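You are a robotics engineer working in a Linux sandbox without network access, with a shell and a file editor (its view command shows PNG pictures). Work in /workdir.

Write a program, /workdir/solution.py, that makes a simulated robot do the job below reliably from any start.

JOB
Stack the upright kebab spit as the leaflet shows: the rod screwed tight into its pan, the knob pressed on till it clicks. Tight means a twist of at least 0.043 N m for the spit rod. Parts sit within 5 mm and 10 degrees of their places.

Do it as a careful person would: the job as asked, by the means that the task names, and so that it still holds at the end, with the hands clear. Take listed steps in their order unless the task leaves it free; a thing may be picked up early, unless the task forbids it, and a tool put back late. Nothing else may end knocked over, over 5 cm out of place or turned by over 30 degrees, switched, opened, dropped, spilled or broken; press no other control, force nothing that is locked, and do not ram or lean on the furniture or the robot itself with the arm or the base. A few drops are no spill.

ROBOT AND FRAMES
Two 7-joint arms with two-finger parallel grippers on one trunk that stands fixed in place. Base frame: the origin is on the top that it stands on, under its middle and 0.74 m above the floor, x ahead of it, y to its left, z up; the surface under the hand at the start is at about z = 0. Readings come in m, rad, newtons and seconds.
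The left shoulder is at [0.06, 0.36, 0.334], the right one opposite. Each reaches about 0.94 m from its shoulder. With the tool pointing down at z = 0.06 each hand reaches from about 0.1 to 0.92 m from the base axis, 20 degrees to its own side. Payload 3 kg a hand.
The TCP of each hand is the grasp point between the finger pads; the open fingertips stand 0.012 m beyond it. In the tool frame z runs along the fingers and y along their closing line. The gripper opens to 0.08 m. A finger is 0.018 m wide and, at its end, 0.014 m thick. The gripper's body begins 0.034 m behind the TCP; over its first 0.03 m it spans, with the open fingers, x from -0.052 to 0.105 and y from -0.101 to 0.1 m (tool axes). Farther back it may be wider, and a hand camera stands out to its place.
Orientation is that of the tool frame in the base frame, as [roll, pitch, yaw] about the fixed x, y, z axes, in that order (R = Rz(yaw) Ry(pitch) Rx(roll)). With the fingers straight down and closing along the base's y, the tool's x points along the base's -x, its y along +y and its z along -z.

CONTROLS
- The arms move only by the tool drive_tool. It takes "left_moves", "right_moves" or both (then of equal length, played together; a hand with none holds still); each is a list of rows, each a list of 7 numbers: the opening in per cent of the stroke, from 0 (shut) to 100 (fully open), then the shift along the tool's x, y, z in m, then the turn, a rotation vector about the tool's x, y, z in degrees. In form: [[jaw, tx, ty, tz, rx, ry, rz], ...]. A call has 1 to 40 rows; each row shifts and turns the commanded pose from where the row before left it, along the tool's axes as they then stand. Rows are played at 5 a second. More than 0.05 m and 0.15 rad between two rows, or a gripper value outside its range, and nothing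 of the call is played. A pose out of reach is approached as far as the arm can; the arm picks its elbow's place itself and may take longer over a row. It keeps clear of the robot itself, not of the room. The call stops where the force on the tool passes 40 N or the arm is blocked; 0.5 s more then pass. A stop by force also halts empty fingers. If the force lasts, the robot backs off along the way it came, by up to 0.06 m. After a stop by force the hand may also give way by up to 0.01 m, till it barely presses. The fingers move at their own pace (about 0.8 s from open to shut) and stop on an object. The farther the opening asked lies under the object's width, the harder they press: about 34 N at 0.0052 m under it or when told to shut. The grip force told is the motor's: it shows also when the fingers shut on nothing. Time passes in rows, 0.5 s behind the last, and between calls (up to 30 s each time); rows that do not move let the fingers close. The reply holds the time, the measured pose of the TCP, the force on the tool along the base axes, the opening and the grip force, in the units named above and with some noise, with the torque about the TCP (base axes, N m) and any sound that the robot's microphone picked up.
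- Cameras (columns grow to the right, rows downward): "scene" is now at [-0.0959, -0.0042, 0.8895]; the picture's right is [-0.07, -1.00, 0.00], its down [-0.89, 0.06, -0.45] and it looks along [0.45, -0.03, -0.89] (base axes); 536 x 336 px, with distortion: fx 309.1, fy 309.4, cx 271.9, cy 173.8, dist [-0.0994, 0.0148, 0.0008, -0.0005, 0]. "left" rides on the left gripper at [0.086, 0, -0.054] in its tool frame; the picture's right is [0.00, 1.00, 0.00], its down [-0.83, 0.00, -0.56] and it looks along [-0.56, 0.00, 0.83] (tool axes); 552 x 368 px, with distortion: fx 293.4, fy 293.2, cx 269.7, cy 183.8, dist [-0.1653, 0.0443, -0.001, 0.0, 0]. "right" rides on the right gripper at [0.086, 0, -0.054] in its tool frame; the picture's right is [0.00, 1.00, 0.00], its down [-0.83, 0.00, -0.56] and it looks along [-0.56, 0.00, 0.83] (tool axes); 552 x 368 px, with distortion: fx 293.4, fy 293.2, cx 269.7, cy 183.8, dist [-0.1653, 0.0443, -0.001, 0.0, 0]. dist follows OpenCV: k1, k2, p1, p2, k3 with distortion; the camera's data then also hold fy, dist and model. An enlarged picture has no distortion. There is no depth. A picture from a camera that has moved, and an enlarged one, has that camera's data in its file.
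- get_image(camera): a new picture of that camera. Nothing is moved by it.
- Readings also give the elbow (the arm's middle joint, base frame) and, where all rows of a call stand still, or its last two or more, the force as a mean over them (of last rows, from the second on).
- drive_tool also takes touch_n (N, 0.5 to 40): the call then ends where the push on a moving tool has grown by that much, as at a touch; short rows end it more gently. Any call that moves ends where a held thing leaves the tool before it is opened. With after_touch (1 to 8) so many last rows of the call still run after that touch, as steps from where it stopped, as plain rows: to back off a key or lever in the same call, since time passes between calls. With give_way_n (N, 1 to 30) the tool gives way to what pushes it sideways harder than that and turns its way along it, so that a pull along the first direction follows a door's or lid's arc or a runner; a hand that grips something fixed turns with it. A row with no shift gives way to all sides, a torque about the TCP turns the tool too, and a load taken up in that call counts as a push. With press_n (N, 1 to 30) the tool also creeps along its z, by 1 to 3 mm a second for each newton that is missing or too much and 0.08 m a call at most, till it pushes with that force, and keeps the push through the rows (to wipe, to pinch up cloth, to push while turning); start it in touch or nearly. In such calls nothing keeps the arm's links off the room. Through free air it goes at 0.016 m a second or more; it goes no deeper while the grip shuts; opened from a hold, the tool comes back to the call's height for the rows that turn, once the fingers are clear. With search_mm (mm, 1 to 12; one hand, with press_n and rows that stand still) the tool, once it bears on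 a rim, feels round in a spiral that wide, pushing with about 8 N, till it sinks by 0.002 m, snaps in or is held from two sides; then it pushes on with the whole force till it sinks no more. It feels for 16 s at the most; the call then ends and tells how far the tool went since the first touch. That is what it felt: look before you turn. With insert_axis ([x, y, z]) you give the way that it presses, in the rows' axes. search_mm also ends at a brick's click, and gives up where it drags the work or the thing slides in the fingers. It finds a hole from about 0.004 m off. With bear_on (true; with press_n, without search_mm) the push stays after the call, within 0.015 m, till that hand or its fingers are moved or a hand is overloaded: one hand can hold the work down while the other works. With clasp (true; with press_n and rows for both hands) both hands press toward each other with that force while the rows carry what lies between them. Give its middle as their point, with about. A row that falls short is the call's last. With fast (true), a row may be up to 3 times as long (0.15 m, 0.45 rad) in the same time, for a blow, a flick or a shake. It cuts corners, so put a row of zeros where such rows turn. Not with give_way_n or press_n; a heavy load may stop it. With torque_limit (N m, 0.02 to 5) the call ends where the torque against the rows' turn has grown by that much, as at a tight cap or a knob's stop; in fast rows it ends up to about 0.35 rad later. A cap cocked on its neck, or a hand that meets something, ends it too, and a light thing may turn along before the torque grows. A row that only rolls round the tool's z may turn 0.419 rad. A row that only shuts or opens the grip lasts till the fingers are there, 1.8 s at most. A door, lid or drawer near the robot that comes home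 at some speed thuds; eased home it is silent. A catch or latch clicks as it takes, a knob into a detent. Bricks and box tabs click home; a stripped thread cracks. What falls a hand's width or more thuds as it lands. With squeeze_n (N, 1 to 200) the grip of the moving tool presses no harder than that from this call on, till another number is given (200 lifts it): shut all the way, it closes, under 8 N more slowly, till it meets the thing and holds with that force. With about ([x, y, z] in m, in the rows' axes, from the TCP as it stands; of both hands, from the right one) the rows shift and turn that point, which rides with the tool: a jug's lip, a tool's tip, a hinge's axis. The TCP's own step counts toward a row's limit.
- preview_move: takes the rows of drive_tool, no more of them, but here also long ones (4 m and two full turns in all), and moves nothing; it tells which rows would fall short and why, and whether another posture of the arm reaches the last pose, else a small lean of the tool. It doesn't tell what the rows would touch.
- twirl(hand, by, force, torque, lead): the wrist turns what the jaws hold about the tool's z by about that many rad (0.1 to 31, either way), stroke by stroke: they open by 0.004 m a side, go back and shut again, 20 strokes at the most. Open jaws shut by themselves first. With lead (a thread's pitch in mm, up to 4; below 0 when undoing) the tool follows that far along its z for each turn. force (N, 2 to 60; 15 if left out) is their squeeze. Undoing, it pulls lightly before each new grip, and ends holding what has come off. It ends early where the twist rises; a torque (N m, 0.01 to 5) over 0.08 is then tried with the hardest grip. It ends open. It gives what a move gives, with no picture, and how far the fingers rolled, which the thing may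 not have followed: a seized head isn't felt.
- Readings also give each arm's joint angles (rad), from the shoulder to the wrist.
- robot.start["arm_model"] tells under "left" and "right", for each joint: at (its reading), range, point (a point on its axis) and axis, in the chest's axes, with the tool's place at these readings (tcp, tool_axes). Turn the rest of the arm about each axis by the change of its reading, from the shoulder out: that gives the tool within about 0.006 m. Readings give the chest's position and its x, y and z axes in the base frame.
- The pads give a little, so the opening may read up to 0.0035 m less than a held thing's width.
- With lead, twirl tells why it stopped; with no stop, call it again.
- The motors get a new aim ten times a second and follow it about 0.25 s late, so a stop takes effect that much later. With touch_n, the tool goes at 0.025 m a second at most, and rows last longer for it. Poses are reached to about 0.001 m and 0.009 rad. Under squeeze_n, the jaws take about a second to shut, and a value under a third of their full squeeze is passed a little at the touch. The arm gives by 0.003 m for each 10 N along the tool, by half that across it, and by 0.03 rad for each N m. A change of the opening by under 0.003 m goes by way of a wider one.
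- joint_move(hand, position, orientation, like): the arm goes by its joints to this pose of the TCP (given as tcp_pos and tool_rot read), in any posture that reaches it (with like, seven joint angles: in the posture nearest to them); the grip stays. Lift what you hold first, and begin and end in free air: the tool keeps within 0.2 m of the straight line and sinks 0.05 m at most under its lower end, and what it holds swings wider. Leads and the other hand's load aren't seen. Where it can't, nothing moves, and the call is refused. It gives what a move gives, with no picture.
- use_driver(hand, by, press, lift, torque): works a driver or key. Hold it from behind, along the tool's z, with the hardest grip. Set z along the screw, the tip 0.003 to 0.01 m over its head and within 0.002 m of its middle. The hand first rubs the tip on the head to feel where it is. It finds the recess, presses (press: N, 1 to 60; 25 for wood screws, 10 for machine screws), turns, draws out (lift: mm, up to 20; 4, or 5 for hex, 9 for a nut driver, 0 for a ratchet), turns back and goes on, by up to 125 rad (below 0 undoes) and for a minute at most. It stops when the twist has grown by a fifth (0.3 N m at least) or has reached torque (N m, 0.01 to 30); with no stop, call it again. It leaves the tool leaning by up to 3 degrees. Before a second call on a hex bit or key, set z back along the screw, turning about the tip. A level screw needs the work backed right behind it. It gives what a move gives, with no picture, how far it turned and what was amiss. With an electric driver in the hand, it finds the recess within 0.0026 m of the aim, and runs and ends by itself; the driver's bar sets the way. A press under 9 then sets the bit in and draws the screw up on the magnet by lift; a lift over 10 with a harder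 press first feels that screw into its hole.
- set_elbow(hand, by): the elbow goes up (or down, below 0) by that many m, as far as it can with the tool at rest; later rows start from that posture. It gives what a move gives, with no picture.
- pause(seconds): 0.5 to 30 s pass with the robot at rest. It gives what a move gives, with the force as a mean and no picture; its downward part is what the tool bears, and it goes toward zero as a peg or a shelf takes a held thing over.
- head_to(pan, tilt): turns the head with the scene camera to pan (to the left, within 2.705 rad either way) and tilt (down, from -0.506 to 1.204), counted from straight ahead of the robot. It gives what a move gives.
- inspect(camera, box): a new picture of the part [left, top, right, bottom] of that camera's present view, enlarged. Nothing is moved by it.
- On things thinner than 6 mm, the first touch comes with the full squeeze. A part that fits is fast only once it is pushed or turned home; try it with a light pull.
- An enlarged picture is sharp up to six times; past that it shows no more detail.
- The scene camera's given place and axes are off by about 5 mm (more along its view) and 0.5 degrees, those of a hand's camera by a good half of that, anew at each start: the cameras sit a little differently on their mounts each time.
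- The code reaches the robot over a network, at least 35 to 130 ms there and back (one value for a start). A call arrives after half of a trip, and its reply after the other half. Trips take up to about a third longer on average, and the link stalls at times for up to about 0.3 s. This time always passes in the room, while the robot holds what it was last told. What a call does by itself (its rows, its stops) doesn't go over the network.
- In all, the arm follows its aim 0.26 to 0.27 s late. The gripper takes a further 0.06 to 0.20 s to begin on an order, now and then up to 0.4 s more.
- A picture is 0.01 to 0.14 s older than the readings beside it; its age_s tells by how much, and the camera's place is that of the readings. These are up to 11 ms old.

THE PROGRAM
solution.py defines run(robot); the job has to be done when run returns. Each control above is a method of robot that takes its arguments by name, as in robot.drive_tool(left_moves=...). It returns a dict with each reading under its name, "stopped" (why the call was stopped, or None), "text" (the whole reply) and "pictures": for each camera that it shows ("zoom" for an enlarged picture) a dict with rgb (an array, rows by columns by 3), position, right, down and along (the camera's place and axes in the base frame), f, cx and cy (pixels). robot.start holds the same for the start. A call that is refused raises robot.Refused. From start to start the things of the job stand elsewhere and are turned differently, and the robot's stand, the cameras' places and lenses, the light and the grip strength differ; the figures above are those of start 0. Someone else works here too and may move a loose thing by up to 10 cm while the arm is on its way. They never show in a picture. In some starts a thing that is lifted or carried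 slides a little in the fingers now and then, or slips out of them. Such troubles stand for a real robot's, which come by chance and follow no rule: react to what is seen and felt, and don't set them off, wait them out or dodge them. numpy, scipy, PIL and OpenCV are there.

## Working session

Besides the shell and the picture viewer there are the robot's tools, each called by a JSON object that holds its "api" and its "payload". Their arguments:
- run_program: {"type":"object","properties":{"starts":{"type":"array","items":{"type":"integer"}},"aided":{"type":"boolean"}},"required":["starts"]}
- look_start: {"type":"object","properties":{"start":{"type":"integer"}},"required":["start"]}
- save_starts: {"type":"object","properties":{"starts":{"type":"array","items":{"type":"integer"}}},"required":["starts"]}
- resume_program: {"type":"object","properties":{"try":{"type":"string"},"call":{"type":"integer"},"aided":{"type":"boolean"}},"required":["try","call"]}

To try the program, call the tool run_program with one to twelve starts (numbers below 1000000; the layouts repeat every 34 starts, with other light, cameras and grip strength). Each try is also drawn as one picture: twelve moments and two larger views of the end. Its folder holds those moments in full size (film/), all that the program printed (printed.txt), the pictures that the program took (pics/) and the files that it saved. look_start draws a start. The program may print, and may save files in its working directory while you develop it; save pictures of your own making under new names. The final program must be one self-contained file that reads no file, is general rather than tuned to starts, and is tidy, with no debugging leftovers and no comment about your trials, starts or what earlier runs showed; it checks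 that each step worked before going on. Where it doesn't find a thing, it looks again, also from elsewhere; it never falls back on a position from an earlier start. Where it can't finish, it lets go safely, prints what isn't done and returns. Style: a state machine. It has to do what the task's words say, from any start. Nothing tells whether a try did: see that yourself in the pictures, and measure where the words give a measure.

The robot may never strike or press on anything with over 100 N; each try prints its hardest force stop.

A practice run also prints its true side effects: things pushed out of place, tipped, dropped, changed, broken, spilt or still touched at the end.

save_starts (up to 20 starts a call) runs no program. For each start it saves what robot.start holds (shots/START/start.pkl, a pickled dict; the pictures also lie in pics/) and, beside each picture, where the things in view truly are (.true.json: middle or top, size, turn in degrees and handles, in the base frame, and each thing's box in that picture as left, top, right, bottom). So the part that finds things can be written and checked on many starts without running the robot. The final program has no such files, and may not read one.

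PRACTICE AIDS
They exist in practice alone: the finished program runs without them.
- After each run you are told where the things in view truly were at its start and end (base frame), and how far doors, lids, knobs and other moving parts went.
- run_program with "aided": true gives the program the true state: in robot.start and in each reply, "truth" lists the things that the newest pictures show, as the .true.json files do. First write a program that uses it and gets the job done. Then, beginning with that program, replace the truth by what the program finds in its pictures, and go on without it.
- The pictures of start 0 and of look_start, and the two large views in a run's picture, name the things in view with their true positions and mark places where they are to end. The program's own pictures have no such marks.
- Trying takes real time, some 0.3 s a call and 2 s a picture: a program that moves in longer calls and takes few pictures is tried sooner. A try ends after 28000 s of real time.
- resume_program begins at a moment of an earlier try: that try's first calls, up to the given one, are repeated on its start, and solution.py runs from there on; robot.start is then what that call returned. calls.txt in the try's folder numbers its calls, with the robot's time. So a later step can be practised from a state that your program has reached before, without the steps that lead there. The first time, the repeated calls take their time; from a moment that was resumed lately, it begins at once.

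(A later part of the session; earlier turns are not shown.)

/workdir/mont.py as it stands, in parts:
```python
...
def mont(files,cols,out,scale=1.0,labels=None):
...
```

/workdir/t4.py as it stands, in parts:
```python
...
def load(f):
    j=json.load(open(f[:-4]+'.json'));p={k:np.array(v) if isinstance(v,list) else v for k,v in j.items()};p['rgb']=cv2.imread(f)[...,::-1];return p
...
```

```bash
cd /workdir && ls -la . src runs && cat src/a_head.py && cat src/c_plan.py
```

```text
.:
total 108
drwxr-xr-x  8 agent agent  4096 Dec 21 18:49 .
drwxr-xr-x 22 root  root   4096 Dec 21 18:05 ..
-rw-r--r--  1 agent agent  1244 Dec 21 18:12 ex1.py
-rw-r--r--  1 agent agent   650 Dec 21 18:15 ex2.py
-rw-r--r--  1 agent agent  1288 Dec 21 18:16 ex3.py
-rw-r--r--  1 agent agent   479 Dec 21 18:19 ex4.py
-rw-r--r--  1 agent agent   868 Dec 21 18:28 ex5.py
-rw-r--r--  1 agent agent  2292 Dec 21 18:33 ex6.py
-rw-r--r--  1 agent agent  2231 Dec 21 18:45 ex7.py
-rw-r--r--  1 agent agent  4306 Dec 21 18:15 exlib.py
-rw-r--r--  1 agent agent   777 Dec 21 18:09 mont.py
drwxr-xr-x  2 agent agent  4096 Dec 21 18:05 pics
drwxr-xr-x 13 agent agent  4096 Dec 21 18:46 runs
drwxr-xr-x 22 agent agent  4096 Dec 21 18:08 shots
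-rw-r--r--  1 agent agent 10995 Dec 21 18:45 solution.py
drwxr-xr-x  2 agent agent  4096 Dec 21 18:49 src
drwxr-xr-x  3 agent agent  4096 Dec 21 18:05 start0
-rw-r--r--  1 agent agent  1741 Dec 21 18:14 t1.py
-rw-r--r--  1 agent agent  1318 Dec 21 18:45 t2.py
-rw-r--r--  1 agent agent  1000 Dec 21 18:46 t3.py
-rw-r--r--  1 agent agent  1597 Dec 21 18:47 t4.py
-rw-r--r--  1 agent agent  1933 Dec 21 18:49 t5.py
drwxr-xr-x  2 agent agent  4096 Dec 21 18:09 tmp

runs:
total 52
drwxr-xr-x 13 agent agent 4096 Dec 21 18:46 .
drwxr-xr-x  8 agent agent 4096 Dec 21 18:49 ..
drwxr-xr-x  3 agent agent 4096 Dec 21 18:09 002_start1
drwxr-xr-x  4 agent agent 4096 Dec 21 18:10 003_start0
drwxr-xr-x  4 agent agent 4096 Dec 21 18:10 004_start0
drwxr-xr-x  4 agent agent 4096 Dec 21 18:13 005_start0
drwxr-xr-x  4 agent agent 4096 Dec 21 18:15 006_start0
drwxr-xr-x  4 agent agent 4096 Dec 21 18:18 007_start0
drwxr-xr-x  4 agent agent 4096 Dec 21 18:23 008_start0
drwxr-xr-x  4 agent agent 4096 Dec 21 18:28 009_start0
drwxr-xr-x  4 agent agent 4096 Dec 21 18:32 010_start0
drwxr-xr-x  4 agent agent 4096 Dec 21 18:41 011_start0
drwxr-xr-x  4 agent agent 4096 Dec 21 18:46 012_start12

src:
total 32
drwxr-xr-x 2 agent agent  4096 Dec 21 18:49 .
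drwxr-xr-x 8 agent agent  4096 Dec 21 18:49 ..
-rw-r--r-- 1 agent agent  1547 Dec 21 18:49 a_head.py
-rw-r--r-- 1 agent agent 11395 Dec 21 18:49 c_plan.py
-rw-r--r-- 1 agent agent  4458 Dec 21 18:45 k.py
"""Stack the kebab spit: screw the rod into its pan, thread the slices on it, click the knob on."""
import math
from dataclasses import dataclass

import cv2
import numpy as np
from scipy.optimize import least_squares
from scipy.spatial.transform import Rotation

UP = np.array([0.0, 0.0, 1.0])


class Retry(Exception):
    """A step did not work; the state machine decides how to go on."""


# ---------------------------------------------------------------- geometry

def turn(axis, angle):
    """Rotation matrices about x, y or z for an array of angles."""
    angle = np.asarray(angle, float)
    i = "xyz".index(axis)
    j, k = (i + 1) % 3, (i + 2) % 3
    m = np.zeros(angle.shape + (3, 3))
    m[..., i, i] = 1
    m[..., j, j] = m[..., k, k] = np.cos(angle)
    m[..., k, j] = np.sin(angle)
    m[..., j, k] = -np.sin(angle)
    return m


def apply(m, v):
    return np.einsum("...ij,...j->...i", m, v)


def transposed(m):
    return np.swapaxes(m, -1, -2)


def unit(v):
    return v / (np.linalg.norm(v, axis=-1, keepdims=True) + 1e-12)


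def angle_between(a, b):
    return math.acos(float(np.clip(unit(a) @ unit(b), -1, 1)))


def swing(a, b):
    """The smallest rotation that takes direction a to direction b."""
    return Rotation.from_rotvec(unit(np.cross(a, b)) * angle_between(a, b)).as_matrix()


def pointing_down(yaw, lean=0.0):
    """Tool rotation with the hand camera looking towards yaw and the fingers leaning that way too."""
    return turn("z", yaw) @ np.diag([-1.0, 1.0, -1.0]) @ turn("y", -np.asarray(lean))


# ---------------------------------------------------------------- arms and room

UPPER_ARM = np.array([0.0825, 0.0, 0.316])
FOREARM = np.array([-0.0825, 0.0, 0.384])
WRIST_TO_TCP = np.array([-0.088, 0.0, 0.207])
REST = np.array([0.0, -0.55, 0.0, 1.5, 0.0, 1.3, 0.0])
STROKE = 0.08
FINGERTIP = 0.012
PALM = 0.034

# Balls (x, y, z, radius) that cover each link, from the foot to the hand, in the link's own frame.
LINK_BALLS = [
    [(-0.09, 0, -0.28, 0.085), (-0.01, 0, -0.27, 0.08)],
    [(0, -0.074, 0, 0.056), (0, -0.03, 0, 0.058), (0, -0.03, -0.065, 0.058), (0, 0, -0.12, 0.058),
     (0, 0, -0.18, 0.058)],
    [(0, 0.03, 0, 0.058), (0, 0.074, 0, 0.056), (0, 0.03, 0.065, 0.058), (0, 0, 0.12, 0.058), (0, 0, 0.17, 0.058)],
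    [(0, 0, 0.215, 0.058), (0.02, 0.015, 0.26, 0.058), (0.0825, 0.06, 0.316, 0.054), (0.0825, 0.02, 0.316, 0.056)],
    [(0, -0.02, 0, 0.056), (0, -0.06, 0, 0.054), (-0.06, -0.015, 0.055, 0.058), (-0.0825, 0, 0.1, 0.058),
     (-0.0825, 0, 0.159, 0.056)],
    [(0, 0.04, -0.18, 0.048), (0, 0.075, -0.125, 0.04), (0, 0.088, -0.065, 0.04), (0, 0.035, 0, 0.054),
     (0, 0.08, 0, 0.052)],
    [(0, -0.01, 0, 0.05), (-0.088, 0, -0.035, 0.048), (-0.088, 0, 0.015, 0.048), (-0.04, 0, -0.02, 0.05)],
    [(0, 0, -0.135, 0.047), (0, -0.06, -0.125, 0.03), (-0.06, 0, -0.125, 0.03), (0.088, 0, -0.064, 0.025),
     (0.055, 0, -0.09, 0.022), (-0.032, 0, -0.064, 0.022)]
    + [(0, y, z, r) for y in (-0.078, -0.04, 0, 0.04, 0.078) for z, r in ((-0.058, 0.025), (-0.088, 0.031))],
]
MAST_BALLS = np.array([(0, 0, 0.02, 0.06), (0.05, 0, 0.11, 0.035), (-0.05, 0, 0.11, 0.04), (-0.12, 0, 0.9, 0.11)]
                      + [(-0.13 * s, 0, 0.09 + 0.72 * s, 0.04) for s in np.linspace(0, 1, 15)])


class Chain:
    """Kinematics of one arm. Every method takes arrays of postures."""

    def __init__(self, model, chest):
        self.signs = np.where(np.arange(7) % 2, 1.0, np.sign(model["axis"][0][2]))
        self.shoulder = np.add(chest, model["point"][0])
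        self.low, self.high = np.array(model["range"]).T

    def frames(self, q):
        q = np.asarray(q, float) * self.signs
        rots = [np.broadcast_to(np.eye(3), q.shape[:-1] + (3, 3))]
        for i, axis in enumerate("zyzyzyz"):
            rots.append(rots[-1] @ turn(axis, q[..., i]))
        elbow = self.shoulder + rots[3] @ UPPER_ARM
        wrist = elbow + rots[4] @ FOREARM
        shoulder = np.broadcast_to(self.shoulder, elbow.shape)
        return [shoulder] * 4 + [elbow, wrist, wrist, wrist + rots[6] @ WRIST_TO_TCP], rots

    def pose(self, q):
        origins, rots = self.frames(q)
        return origins[7], rots[7]

    def balls(self, q, extra=()):
        """Centres, radii and link numbers of the arm's balls; the extra ones ride on the tool as link 8."""
        origins, rots = self.frames(q)
        groups = [np.reshape(g, (-1, 4)) for g in LINK_BALLS + [extra]]
        centres = [o[..., None, :] + g[:, :3] @ transposed(r)
                   for o, r, g in zip(origins + origins[7:], rots + rots[7:], groups)]
        links = np.repeat(np.arange(9), [len(g) for g in groups])
        return np.concatenate(centres, -2), np.concatenate(groups)[:, 3], links

    def solve(self, position, rotation, q7, branch):
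        """Postures for tool poses, given the last joint and one of four branches; NaN where there is none."""
        q7 = q7 * self.signs[6]
        r6 = rotation @ turn("z", -q7)
        wrist = position - self.shoulder - r6 @ WRIST_TO_TCP
        a, b = np.linalg.norm(UPPER_ARM), np.linalg.norm(FOREARM)
        straight = math.atan2(UPPER_ARM[0], UPPER_ARM[2]) - math.atan2(FOREARM[0], FOREARM[2])
        with np.errstate(invalid="ignore"):
            q4 = straight + np.arccos(((wrist ** 2).sum(-1) - a * a - b * b) / (2 * a * b))
            v4 = -(turn("y", -q4) @ UPPER_ARM + FOREARM)
            v6 = -apply(transposed(r6), wrist)
            q5 = np.arcsin(-v6[..., 1] / v4[..., 0])
        q5 = np.where(branch % 2, np.sign(q5) * np.pi - q5, q5)
        q6 = np.arctan2(v4[..., 0] * np.cos(q5), v4[..., 2]) - np.arctan2(v6[..., 0], v6[..., 2])
        q6 = (q6 + 1.5) % (2 * np.pi) - 1.5
        r3 = r6 @ turn("y", -q6) @ turn("z", -q5) @ turn("y", -q4)
        sign = np.where(branch // 2, -1.0, 1.0)
        q1 = np.arctan2(sign * r3[..., 1, 2], sign * r3[..., 0, 2])
        q2 = sign * np.arccos(np.clip(r3[..., 2, 2], -1, 1))
        q3 = np.arctan2(sign * r3[..., 2, 1], -sign * r3[..., 2, 0])
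        return np.stack(np.broadcast_arrays(q1, q2, q3, q4, q5, q6, q7), -1) * self.signs

    def slack(self, q):
        """How far the joints are from their ends and the elbow from being stretched."""
        return np.nan_to_num(np.minimum(np.minimum(q - self.low, self.high - q).min(-1), (q[..., 3] - 0.6) / 2), nan=-1)

    def nearest(self, position, rotation, q):
        """The posture for a tool pose that lies nearest to q, or None."""
        options = self.solve(position, rotation, q[6] + np.linspace(-0.6, 0.6, 81)[:, None], np.arange(4)).reshape(-1, 7)
        options = options[self.slack(options) > 0.04]
        if not len(options):
            return None
        return options[np.argmin(np.linalg.norm(options - q, axis=1) + 0.02 / self.slack(options))]


def ball_gap(centres, radii, other_centres, other_radii):
    """The least distance between two sets of balls."""
    squares = ((centres ** 2).sum(-1)[..., None] + (other_centres ** 2).sum(-1)[..., None, :]
               - 2 * centres @ transposed(other_centres))
    return (np.sqrt(np.maximum(squares, 0)) - radii[:, None] - other_radii).min((-1, -2))


class Room:
    """What the arms have to keep clear of, as the survey found it."""
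    SILL = 0.03
    CLUTTER_HEIGHT = 0.056
    LEAFLET_WIDTH, LEAFLET_DEPTH, LEAFLET_HEIGHT = 0.42, 0.2, 0.27
    LEAFLET_FACE = unit(np.array([-0.265, 0.0, 0.14]))

    def __init__(self, side_wall, back_wall, leaflet, clutter=None):
        self.side_wall, self.back_wall, self.leaflet, self.clutter = side_wall, back_wall, leaflet, clutter
        self.posts = []

    def gap(self, centres, radii, links):
        """The least distance from the arm's balls to the walls, the leaflet, the table and what stands on it."""
        x, y, z = np.moveaxis(centres, -1, 0)
        sill = self.SILL * np.clip((z + radii - 0.1) / 0.05, 0, 1) * np.clip((0.32 - z + radii) / 0.05, 0, 1)
        gaps = [self.side_wall - sill - y, self.back_wall - sill - x]
        front, middle = self.leaflet
        gaps.append(np.max([(x - front) * self.LEAFLET_FACE[0] + z * self.LEAFLET_FACE[2], z - self.LEAFLET_HEIGHT,
                            np.abs(y - middle) - self.LEAFLET_WIDTH / 2, x - front - self.LEAFLET_DEPTH], 0))
        low = [z]
        if self.clutter is not None:
            low.append(np.hypot(self.clutter(x, y), np.maximum(z - self.CLUTTER_HEIGHT, 0)))
        for px, py, radius, top in self.posts:
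            low.append(np.hypot(np.maximum(np.hypot(x - px, y - py) - radius, 0), np.maximum(z - top, 0)))
        gaps.append(np.where(links >= 3, np.min(low, 0), np.inf))
        return np.where(links >= 1, np.min(gaps, 0) - radii, np.inf).min(-1)


class Planner:
    """Chooses postures and paths for one arm while the other one stands at a given posture."""
    TIGHT, ROOMY = 0.006, 0.03

    def __init__(self, chain, room, other_balls):
        self.chain, self.room = chain, room
        self.fixed = (np.concatenate([other_balls[0], MAST_BALLS[:, :3]]),
                      np.concatenate([other_balls[1], MAST_BALLS[:, 3]]))
        self.random = np.random.default_rng(0)

    def clearance(self, q, extra=()):
        centres, radii, links = self.chain.balls(q, extra)
        gap = self.room.gap(centres, radii, links)
        moving = links >= 2
        gap = np.minimum(gap, ball_gap(centres[..., moving, :], radii[moving], *self.fixed) - 0.012)
        for outer, inner in ((links >= 6, links <= 2), (links == 5, links <= 1), (links >= 7, (links == 3) | (links == 4))):
            gap = np.minimum(gap, ball_gap(centres[..., outer, :], radii[outer], centres[..., inner, :], radii[inner]) - 0.012)
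        return gap

    def postures(self, positions, rotations, costs, near, extra=(), pull=0.25):
        """Yields (cost, pose number, posture) for the tool poses given, the best first, one posture for each pose."""
        q7 = np.arange(self.chain.low[6] + 0.1, self.chain.high[6] - 0.1, 0.1)
        q = self.chain.solve(positions[:, None, None], rotations[:, None, None], q7[:, None], np.arange(4))
        number = np.broadcast_to(np.arange(len(positions))[:, None, None], q.shape[:-1]).ravel()
        q = q.reshape(-1, 7)
        usable = self.chain.slack(q) > 0.06
        q, number = q[usable], number[usable]
        cost = (np.asarray(costs)[number] + 0.1 / self.chain.slack(q) + 0.35 * q[:, 4] ** 2 + 0.2 * q[:, 2] ** 2
                + pull * np.linalg.norm(q - near, axis=1))
        order = np.argsort(cost)
        seen = set()
        for batch in np.array_split(order, len(order) // 2500 + 1):
            if not len(batch):
                return
            gap = self.clearance(q[batch], extra)
            batch, gap = batch[gap > self.TIGHT], gap[gap > self.TIGHT]
            total = cost[batch] + 0.02 / np.minimum(gap, 0.06)
            for i in np.argsort(total):
                if number[batch[i]] not in seen:
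                    seen.add(number[batch[i]])
                    yield total[i], number[batch[i]], q[batch[i]]

    def follow(self, q, shift, extra=()):
        """The posture that a straight shift of the tool leads to from q, or None if the way is not clear."""
        position, rotation = self.chain.pose(q)
        steps = math.ceil(np.linalg.norm(shift) / 0.015)
        for i in range(1, steps + 1):
            after = self.chain.nearest(position + shift * i / steps, rotation, q)
            if after is None or np.abs(after - q).max() > 0.3 or self.clearance(after, extra) < self.TIGHT:
                return None
            q = after
        return q

    def path(self, start, goal, extra=()):
        """Postures that lead from start to goal in straight joint moves, or None."""
        ends = np.array([start, goal])
        end_gaps = self.clearance(ends, extra) - 0.004

        def free(a, b):
            q = np.linspace(a, b, 2 + int(np.abs(b - a).max() / 0.03))
            needed = (end_gaps + 0.03 * np.linalg.norm(q[:, None] - ends, axis=-1)).min(-1)
            return bool((self.clearance(q, extra) >= np.minimum(needed, self.ROOMY)).all())

        if free(start, goal):
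            return [goal]
        for spread in (0.12, 0.25, 0.5, 0.9):
            for stops in (1, 2, 3):
                middles = np.linspace(start, goal, stops + 2)[1:-1]
                vias = middles + spread * (self.random.normal(size=(1500, 1, 7)) + 0.6 * self.random.normal(size=(1500, stops, 7)))
                vias = vias[(self.chain.slack(vias) > 0.08).all(1)]
                if not len(vias):
                    continue
                vias = vias[(self.clearance(vias, extra) > self.ROOMY).all(1)]
                routes = [np.vstack([start, v, goal]) for v in vias]
                routes.sort(key=lambda r: np.linalg.norm(np.diff(r, axis=0), axis=1).sum())
                for route in routes[:60]:
                    if all(free(a, b) for a, b in zip(route, route[1:])):
                        return list(route[1:])
        return None
```

```bash
cd /workdir && cat exlib.py && cat t5.py && cat mont.py && ls shots/0 shots/0/pics && cat shots/0/pics/000_scene.true.json | head -80
```

```text
import math, pickle
import numpy as np, cv2
from scipy.spatial.transform import Rotation as Rot
np.set_printoptions(precision=4,suppress=True,linewidth=150)
def down(yaw=0.0,lean=0.0):
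    """yaw: direction (base) in which the camera looks; lean>0 points the fingers that way too"""
    return Rot.from_euler('z',yaw).as_matrix()@np.diag([-1.,1,-1])@Rot.from_euler('y',-lean).as_matrix()
def project(pic,P):
    d=np.asarray(P,float)-pic['position']
    z=d@pic['along'];x=d@pic['right']/z;y=d@pic['down']/z
    if 'dist' in pic:
        k1,k2,p1,p2,k3=pic['dist'];r=x*x+y*y;g=1+r*(k1+r*(k2+r*k3))
        x,y=x*g+2*p1*x*y+p2*(r+2*x*x),y*g+p1*(r+2*y*y)+2*p2*x*y
    return np.stack([pic['cx']+pic['f']*x,pic['cy']+pic.get('fy',pic['f'])*y],-1)
class Bot:
    def __init__(s,robot):
        s.r=robot;s.last=dict(robot.start);s.jaw={'left':100,'right':100};s.truth={}
        s.cams=dict(robot.start.get('pictures',{}));s.note(robot.start);s.shots=[]
    def note(s,r):
        s.last.update(r)
        if 'truth' in r:
            for t in (r['truth']['things'] if isinstance(r['truth'],dict) else r['truth']):
                s.truth.setdefault(t['name'],[])
                s.truth[t['name']]=[u for u in s.truth[t['name']] if 'patty' in t['name'] and np.linalg.norm(np.subtract(u['centre'],t['centre']))>0.012]+[t]
        return r
    def call(s,name,**k):
        return s.note(getattr(s.r,name)(**k))
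    def pose(s,h):
        return np.array(s.last[h+'_tcp_pos']),Rot.from_euler('xyz',s.last[h+'_tool_rot']).as_matrix()
    def rows(s,h,p,R,step=0.04,turn=0.13):
        p0,R0=s.pose(h);p=np.array(p,float)
        if R is None:R=R0
        w=Rot.from_matrix(R0.T@R).as_rotvec()
        n=max(1,math.ceil(np.linalg.norm(p-p0)/step),math.ceil(np.linalg.norm(w)/turn))
        return [[s.jaw[h],*((R0@Rot.from_rotvec(w*i/n).as_matrix()).T@(p-p0)/n),*np.degrees(w/n)] for i in range(n)]
    def drive(s,h,rows,**k):
        for i in range(0,len(rows),40):
            r=s.call('drive_tool',**{h+'_moves':[[float(v) for v in x] for x in rows[i:i+40]]},**k)
            if r['stopped']:break
        return r
    def move(s,h,p,R=None,step=0.04,fine=False,**k):
        r=s.drive(h,s.rows(h,p,R,step),**k)
        if fine: r=s.drive(h,s.rows(h,p,R,step),**k)
        q,Q=s.pose(h)
        e=np.linalg.norm(q-p)
        if r['stopped'] or e>0.002: print('move',h,np.array(p),'->',q,r['stopped'])
        return r
    def grip(s,h,v,**k):
        s.jaw[h]=v
        return s.drive(h,[[v,0,0,0,0,0,0]],**k)
    def say(s,h,tag,r=None):
        L=s.last
        extra=[l for l in (r['text'].split('\n') if r else []) if not l.startswith(('left_','right_','chest','head pan','clock','truth')) and 'joints allow' not in l]
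        print(tag,'t',L['clock'],'p',L[h+'_tcp_pos'],'rot',L[h+'_tool_rot'],'F',L[h+'_force'],'T',L[h+'_wrist_torque'],'w',L[h+'_width'],'g',L[h+'_finger_force'],r['stopped'] if r else '',extra)
    def view(s,cam):
        pic=dict(s.cams[cam])
        if cam!='scene':
            p,R=s.pose(cam)
            pic.update(position=p+R@[0.086,0,-0.054],right=R@[0,1,0],down=R@[-0.828,0,-0.5606],along=R@[-0.5606,0,0.828])
        return pic
    def zoom(s,cam,P,rad,tag=''):
        v=s.view(cam);u=project(v,P);h=rad*v['f']/((np.array(P)-v['position'])@v['along'])
        H,W=v['rgb'].shape[:2]
        box=[max(0,int(u[0]-h)),max(0,int(u[1]-h)),min(W,int(u[0]+h)+1),min(H,int(u[1]+h)+1)]
        r=s.call('inspect',camera=cam,box=box);pic=r['pictures']['zoom']
        s.shots.append(dict(tag=tag,cam=cam,pic=pic,pose=s.pose(cam) if cam!='scene' else None,truth=r.get('truth'),P=np.array(P)))
        return pic
    def image(s,cam,tag=''):
        r=s.call('get_image',camera=cam);pic=r['pictures'][cam]
        s.shots.append(dict(tag=tag,cam=cam,pic=pic,pose=s.pose(cam) if cam!='scene' else None,truth=r.get('truth')))
        return pic
    def at(s,name,i=0): return np.array(s.truth[name][i]['centre'])
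    def dump(s): pickle.dump(s.shots,open('shots.pkl','wb'))
    def preview(s,h,poses):
        p0,R0=s.pose(h);rows=[]
        for p,R in poses:
            p=np.array(p,float)
            rows.append([float(v) for v in [s.jaw[h],*(R0.T@(p-p0)),*np.degrees(Rot.from_matrix(R0.T@R).as_rotvec())]]);p0,R0=p,R
        r=s.r.preview_move(**{h+'_moves':rows})
        return r
import pickle,json,time,sys
for f in ['a_head','c_plan']: exec(open(f'src/{f}.py').read())
np.set_printoptions(precision=2,suppress=True,linewidth=170)
def truth(i):
    T={}
    for c in ['scene','left','right']:
        for t in json.load(open(f'shots/{i}/pics/000_{c}.true.json'))['things']: T[t['name']+(str(t['centre']) if 'patty' in t['name'] else '')]=t
    return T
if __name__=='__main__':
  for i in range(20):
    d=pickle.load(open(f'shots/{i}/start.pkl','rb'));T=truth(i)
    ch={h:Chain(d['arm_model'][h],d['chest position']) for h in ('left','right')}
    lf=T['leaflet']['centre'];room=Room(max(0.53,lf[1]+0.55),0.73,(lf[0]-0.0965,lf[1]))
    hold=T['rod holder']['centre'];pan=T['spit drip pan']['centre']
    pl={h:Planner(ch[h],room,ch[o].balls(REST)[:2]) for h,o in (('left','right'),('right','left'))}
    for n,t in T.items():
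        if not any(k in n for k in('slice','patty','spit rod','knob')):continue
        room.posts=[(*hold[:2],0.04,0.04)]+([] if 'rod' in n else [(*pan[:2],0.03,0.15)])
        p=np.array([*t['centre'][:2],0.118 if 'rod' in n else t['foot_top_z'][0]+0.014])
        yaw,lean=[a.ravel() for a in np.meshgrid(np.radians(np.arange(0,360,10)),np.radians([0,-12,12,-24,24,-36,36]))]
        R=pointing_down(yaw,lean);res=[];t0=time.time()
        for h in ch:
            for c,k,q in pl[h].postures(np.tile(p,(len(R),1)),R,5*np.abs(lean),np.array([0,0,0,2.2,0,1,0])):
                top=pl[h].follow(q,np.array([0,0,0.06]))
                if top is not None: res.append((c,h,np.degrees(yaw[k]),np.degrees(lean[k]),q,pl[h].clearance(q),top));break
        t1=time.time()
        if not res: print(i,n,p,'NONE');continue
        c,h,y,l,q,g,top=min(res,key=lambda r:r[0])
        path=pl[h].path(REST,top)
        if c>2.2 or path is None or len(path)>1: print(i,n[:10],p,h,f'c{c:.1f} yaw{y:.0f} lean{l:.0f} gap{g:.3f}',q,'path',path and len(path),f'{t1-t0:.1f}s {time.time()-t1:.1f}s')
import sys,cv2,numpy as np
def mont(files,cols,out,scale=1.0,labels=None):
    ims=[cv2.imread(f) if isinstance(f,str) else f for f in files]
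    ims=[cv2.resize(i,None,fx=scale,fy=scale,interpolation=cv2.INTER_CUBIC if scale>1 else cv2.INTER_AREA) if scale!=1 else i.copy() for i in ims]
    h=max(i.shape[0] for i in ims);w=max(i.shape[1] for i in ims)
    rows=(len(ims)+cols-1)//cols
    M=np.zeros((rows*h,cols*w,3),np.uint8)
    for k,i in enumerate(ims):
        if labels: cv2.putText(i,str(labels[k]),(4,16),0,0.55,(0,255,255),2)
        M[k//cols*h:k//cols*h+i.shape[0],k%cols*w:k%cols*w+i.shape[1]]=i
    cv2.imwrite(out,M)
if __name__=='__main__':
    fs=sys.argv[4:]
    mont(fs,int(sys.argv[2]),sys.argv[1],float(sys.argv[3]),[f.split('/')[-1][:-4] for f in fs])
shots/0:
pics
start.pkl

shots/0/pics:
000_left.json
000_left.png
000_left.true.json
000_right.json
000_right.png
000_right.true.json
000_scene.json
000_scene.png
000_scene.true.json
{"time_s": 0.0, "things": [{"name": "spit drip pan", "centre": [0.264, -0.046, 0.01], "size": [0.175, 0.175, 0.02], "yaw": 101.0, "tilt": 0, "foot_top_z": [0.0, 0.02], "box": [248, 173, 306, 227]}, {"name": "onion slice", "centre": [0.494, -0.321, 0.007], "size": [0.056, 0.056, 0.014], "yaw": -35.0, "tilt": 0, "foot_top_z": [0.0, 0.014], "box": [343, 126, 360, 141]}, {"name": "kefta patty", "centre": [0.222, 0.302, 0.009], "size": [0.056, 0.056, 0.018], "yaw": 115.0, "tilt": 0, "foot_top_z": [0.0, 0.018], "box": [154, 210, 173, 229]}, {"name": "tomato slice", "centre": [0.236, -0.327, 0.014], "size": [0.054, 0.054, 0.012], "yaw": -103.0, "tilt": 0, "foot_top_z": [0.008, 0.02], "box": [360, 193, 377, 211]}, {"name": "kefta patty", "centre": [0.456, 0.171, 0.017], "size": [0.056, 0.056, 0.018], "yaw": -129.0, "tilt": 0, "foot_top_z": [0.008, 0.026], "box": [199, 141, 216, 157]}, {"name": "zucchini slice", "centre": [0.365, -0.398, 0.007], "size": [0.048, 0.048, 0.013], "yaw":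 1.0, "tilt": 0, "foot_top_z": [0.0, 0.013], "box": [374, 158, 388, 172]}, {"name": "kefta patty", "centre": [0.428, 0.024, 0.009], "size": [0.056, 0.056, 0.018], "yaw": 38.0, "tilt": 0, "foot_top_z": [0.0, 0.018], "box": [244, 147, 261, 162]}, {"name": "lemon slice", "centre": [0.367, -0.321, 0.014], "size": [0.05, 0.05, 0.012], "yaw": -180.0, "tilt": 0, "foot_top_z": [0.008, 0.02], "box": [351, 157, 367, 172]}, {"name": "spit rod", "centre": [0.411, 0.33, 0.075], "size": [0.008, 0.008, 0.138], "yaw": -111.0, "tilt": 0, "foot_top_z": [0.006, 0.144], "box": [144, 142, 158, 162]}, {"name": "spit knob", "centre": [0.423, -0.142, 0.015], "size": [0.027, 0.026, 0.03], "yaw": -31.0, "tilt": 0, "foot_top_z": [0.0, 0.03], "box": [298, 147, 307, 158]}, {"name": "leaflet", "centre": [0.619, -0.04, 0.133], "size": [0.42, 0.193, 0.265], "yaw": -90.0, "tilt": 0, "foot_top_z": [0.0, 0.265], "box": [195, 37, 337, 134]}, {"name": "rod holder", "centre": [0.411, 0.33, 0.02], "size": [0.06, 0.06, 0.04], "yaw": -111.0, "tilt": 0, "foot_top_z": [0.0, 0.04], "box": [144, 150, 173, 176]}, {"name": "meat board", "centre": [0.35, 0.169, 0.004], "size": [0.11, 0.27, 0.008], "yaw": -102.0, "tilt": 0, "foot_top_z": [0.0, 0.008], "box": [180, 142, 233, 222]}]}
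```

View /workdir/start0/pics/000_scene.png

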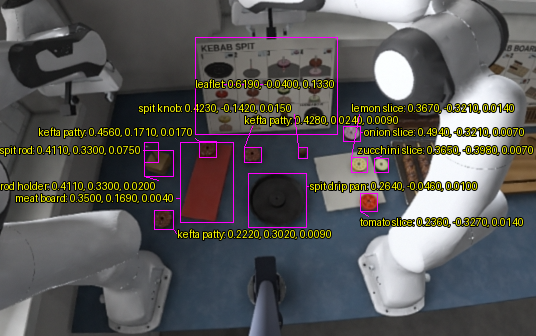

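```bash
cd /workdir && python3 mont.py tmp/all.png 4 0.9 $(for i in 0 1 2 3 4 5 6 7 8 9 10 11; do echo shots/$i/pics/000_scene.png; done) && python3 - <<'E'
import pickle,cv2
from mont import mont
for run in ['005_start0','007_start0','011_start0']:
    S=pickle.load(open(f'runs/{run}/shots.pkl','rb'))
    print(run,[s['tag'] for s in S])
    mont([cv2.cvtColor(s['pic']['rgb'],cv2.COLOR_RGB2BGR) for s in S],6,f'tmp/{run}.png',0.55,[s['tag'] for s in S])
E
```

```text
005_start0 ['rodtip', 'rodfoot', 'rod', 'rodtip', 'hub', 'pan', 'patty', 'onion slice', 'lemon slice', 'zucchini slice', 'tomato slice', 'spit knob', 'hand', 'hand']
007_start0 ['', '', '', '', '', '', '', '', 'held', 'thread', 'thread', 'thread']
011_start0 ['onion', 'onion', 'patty', 'patty', 'tomato', 'tomato', 'patty', 'patty', 'zuc', 'zuc', 'patty', 'patty', 'lemon', 'lemon', 'knob', 'knob']
```

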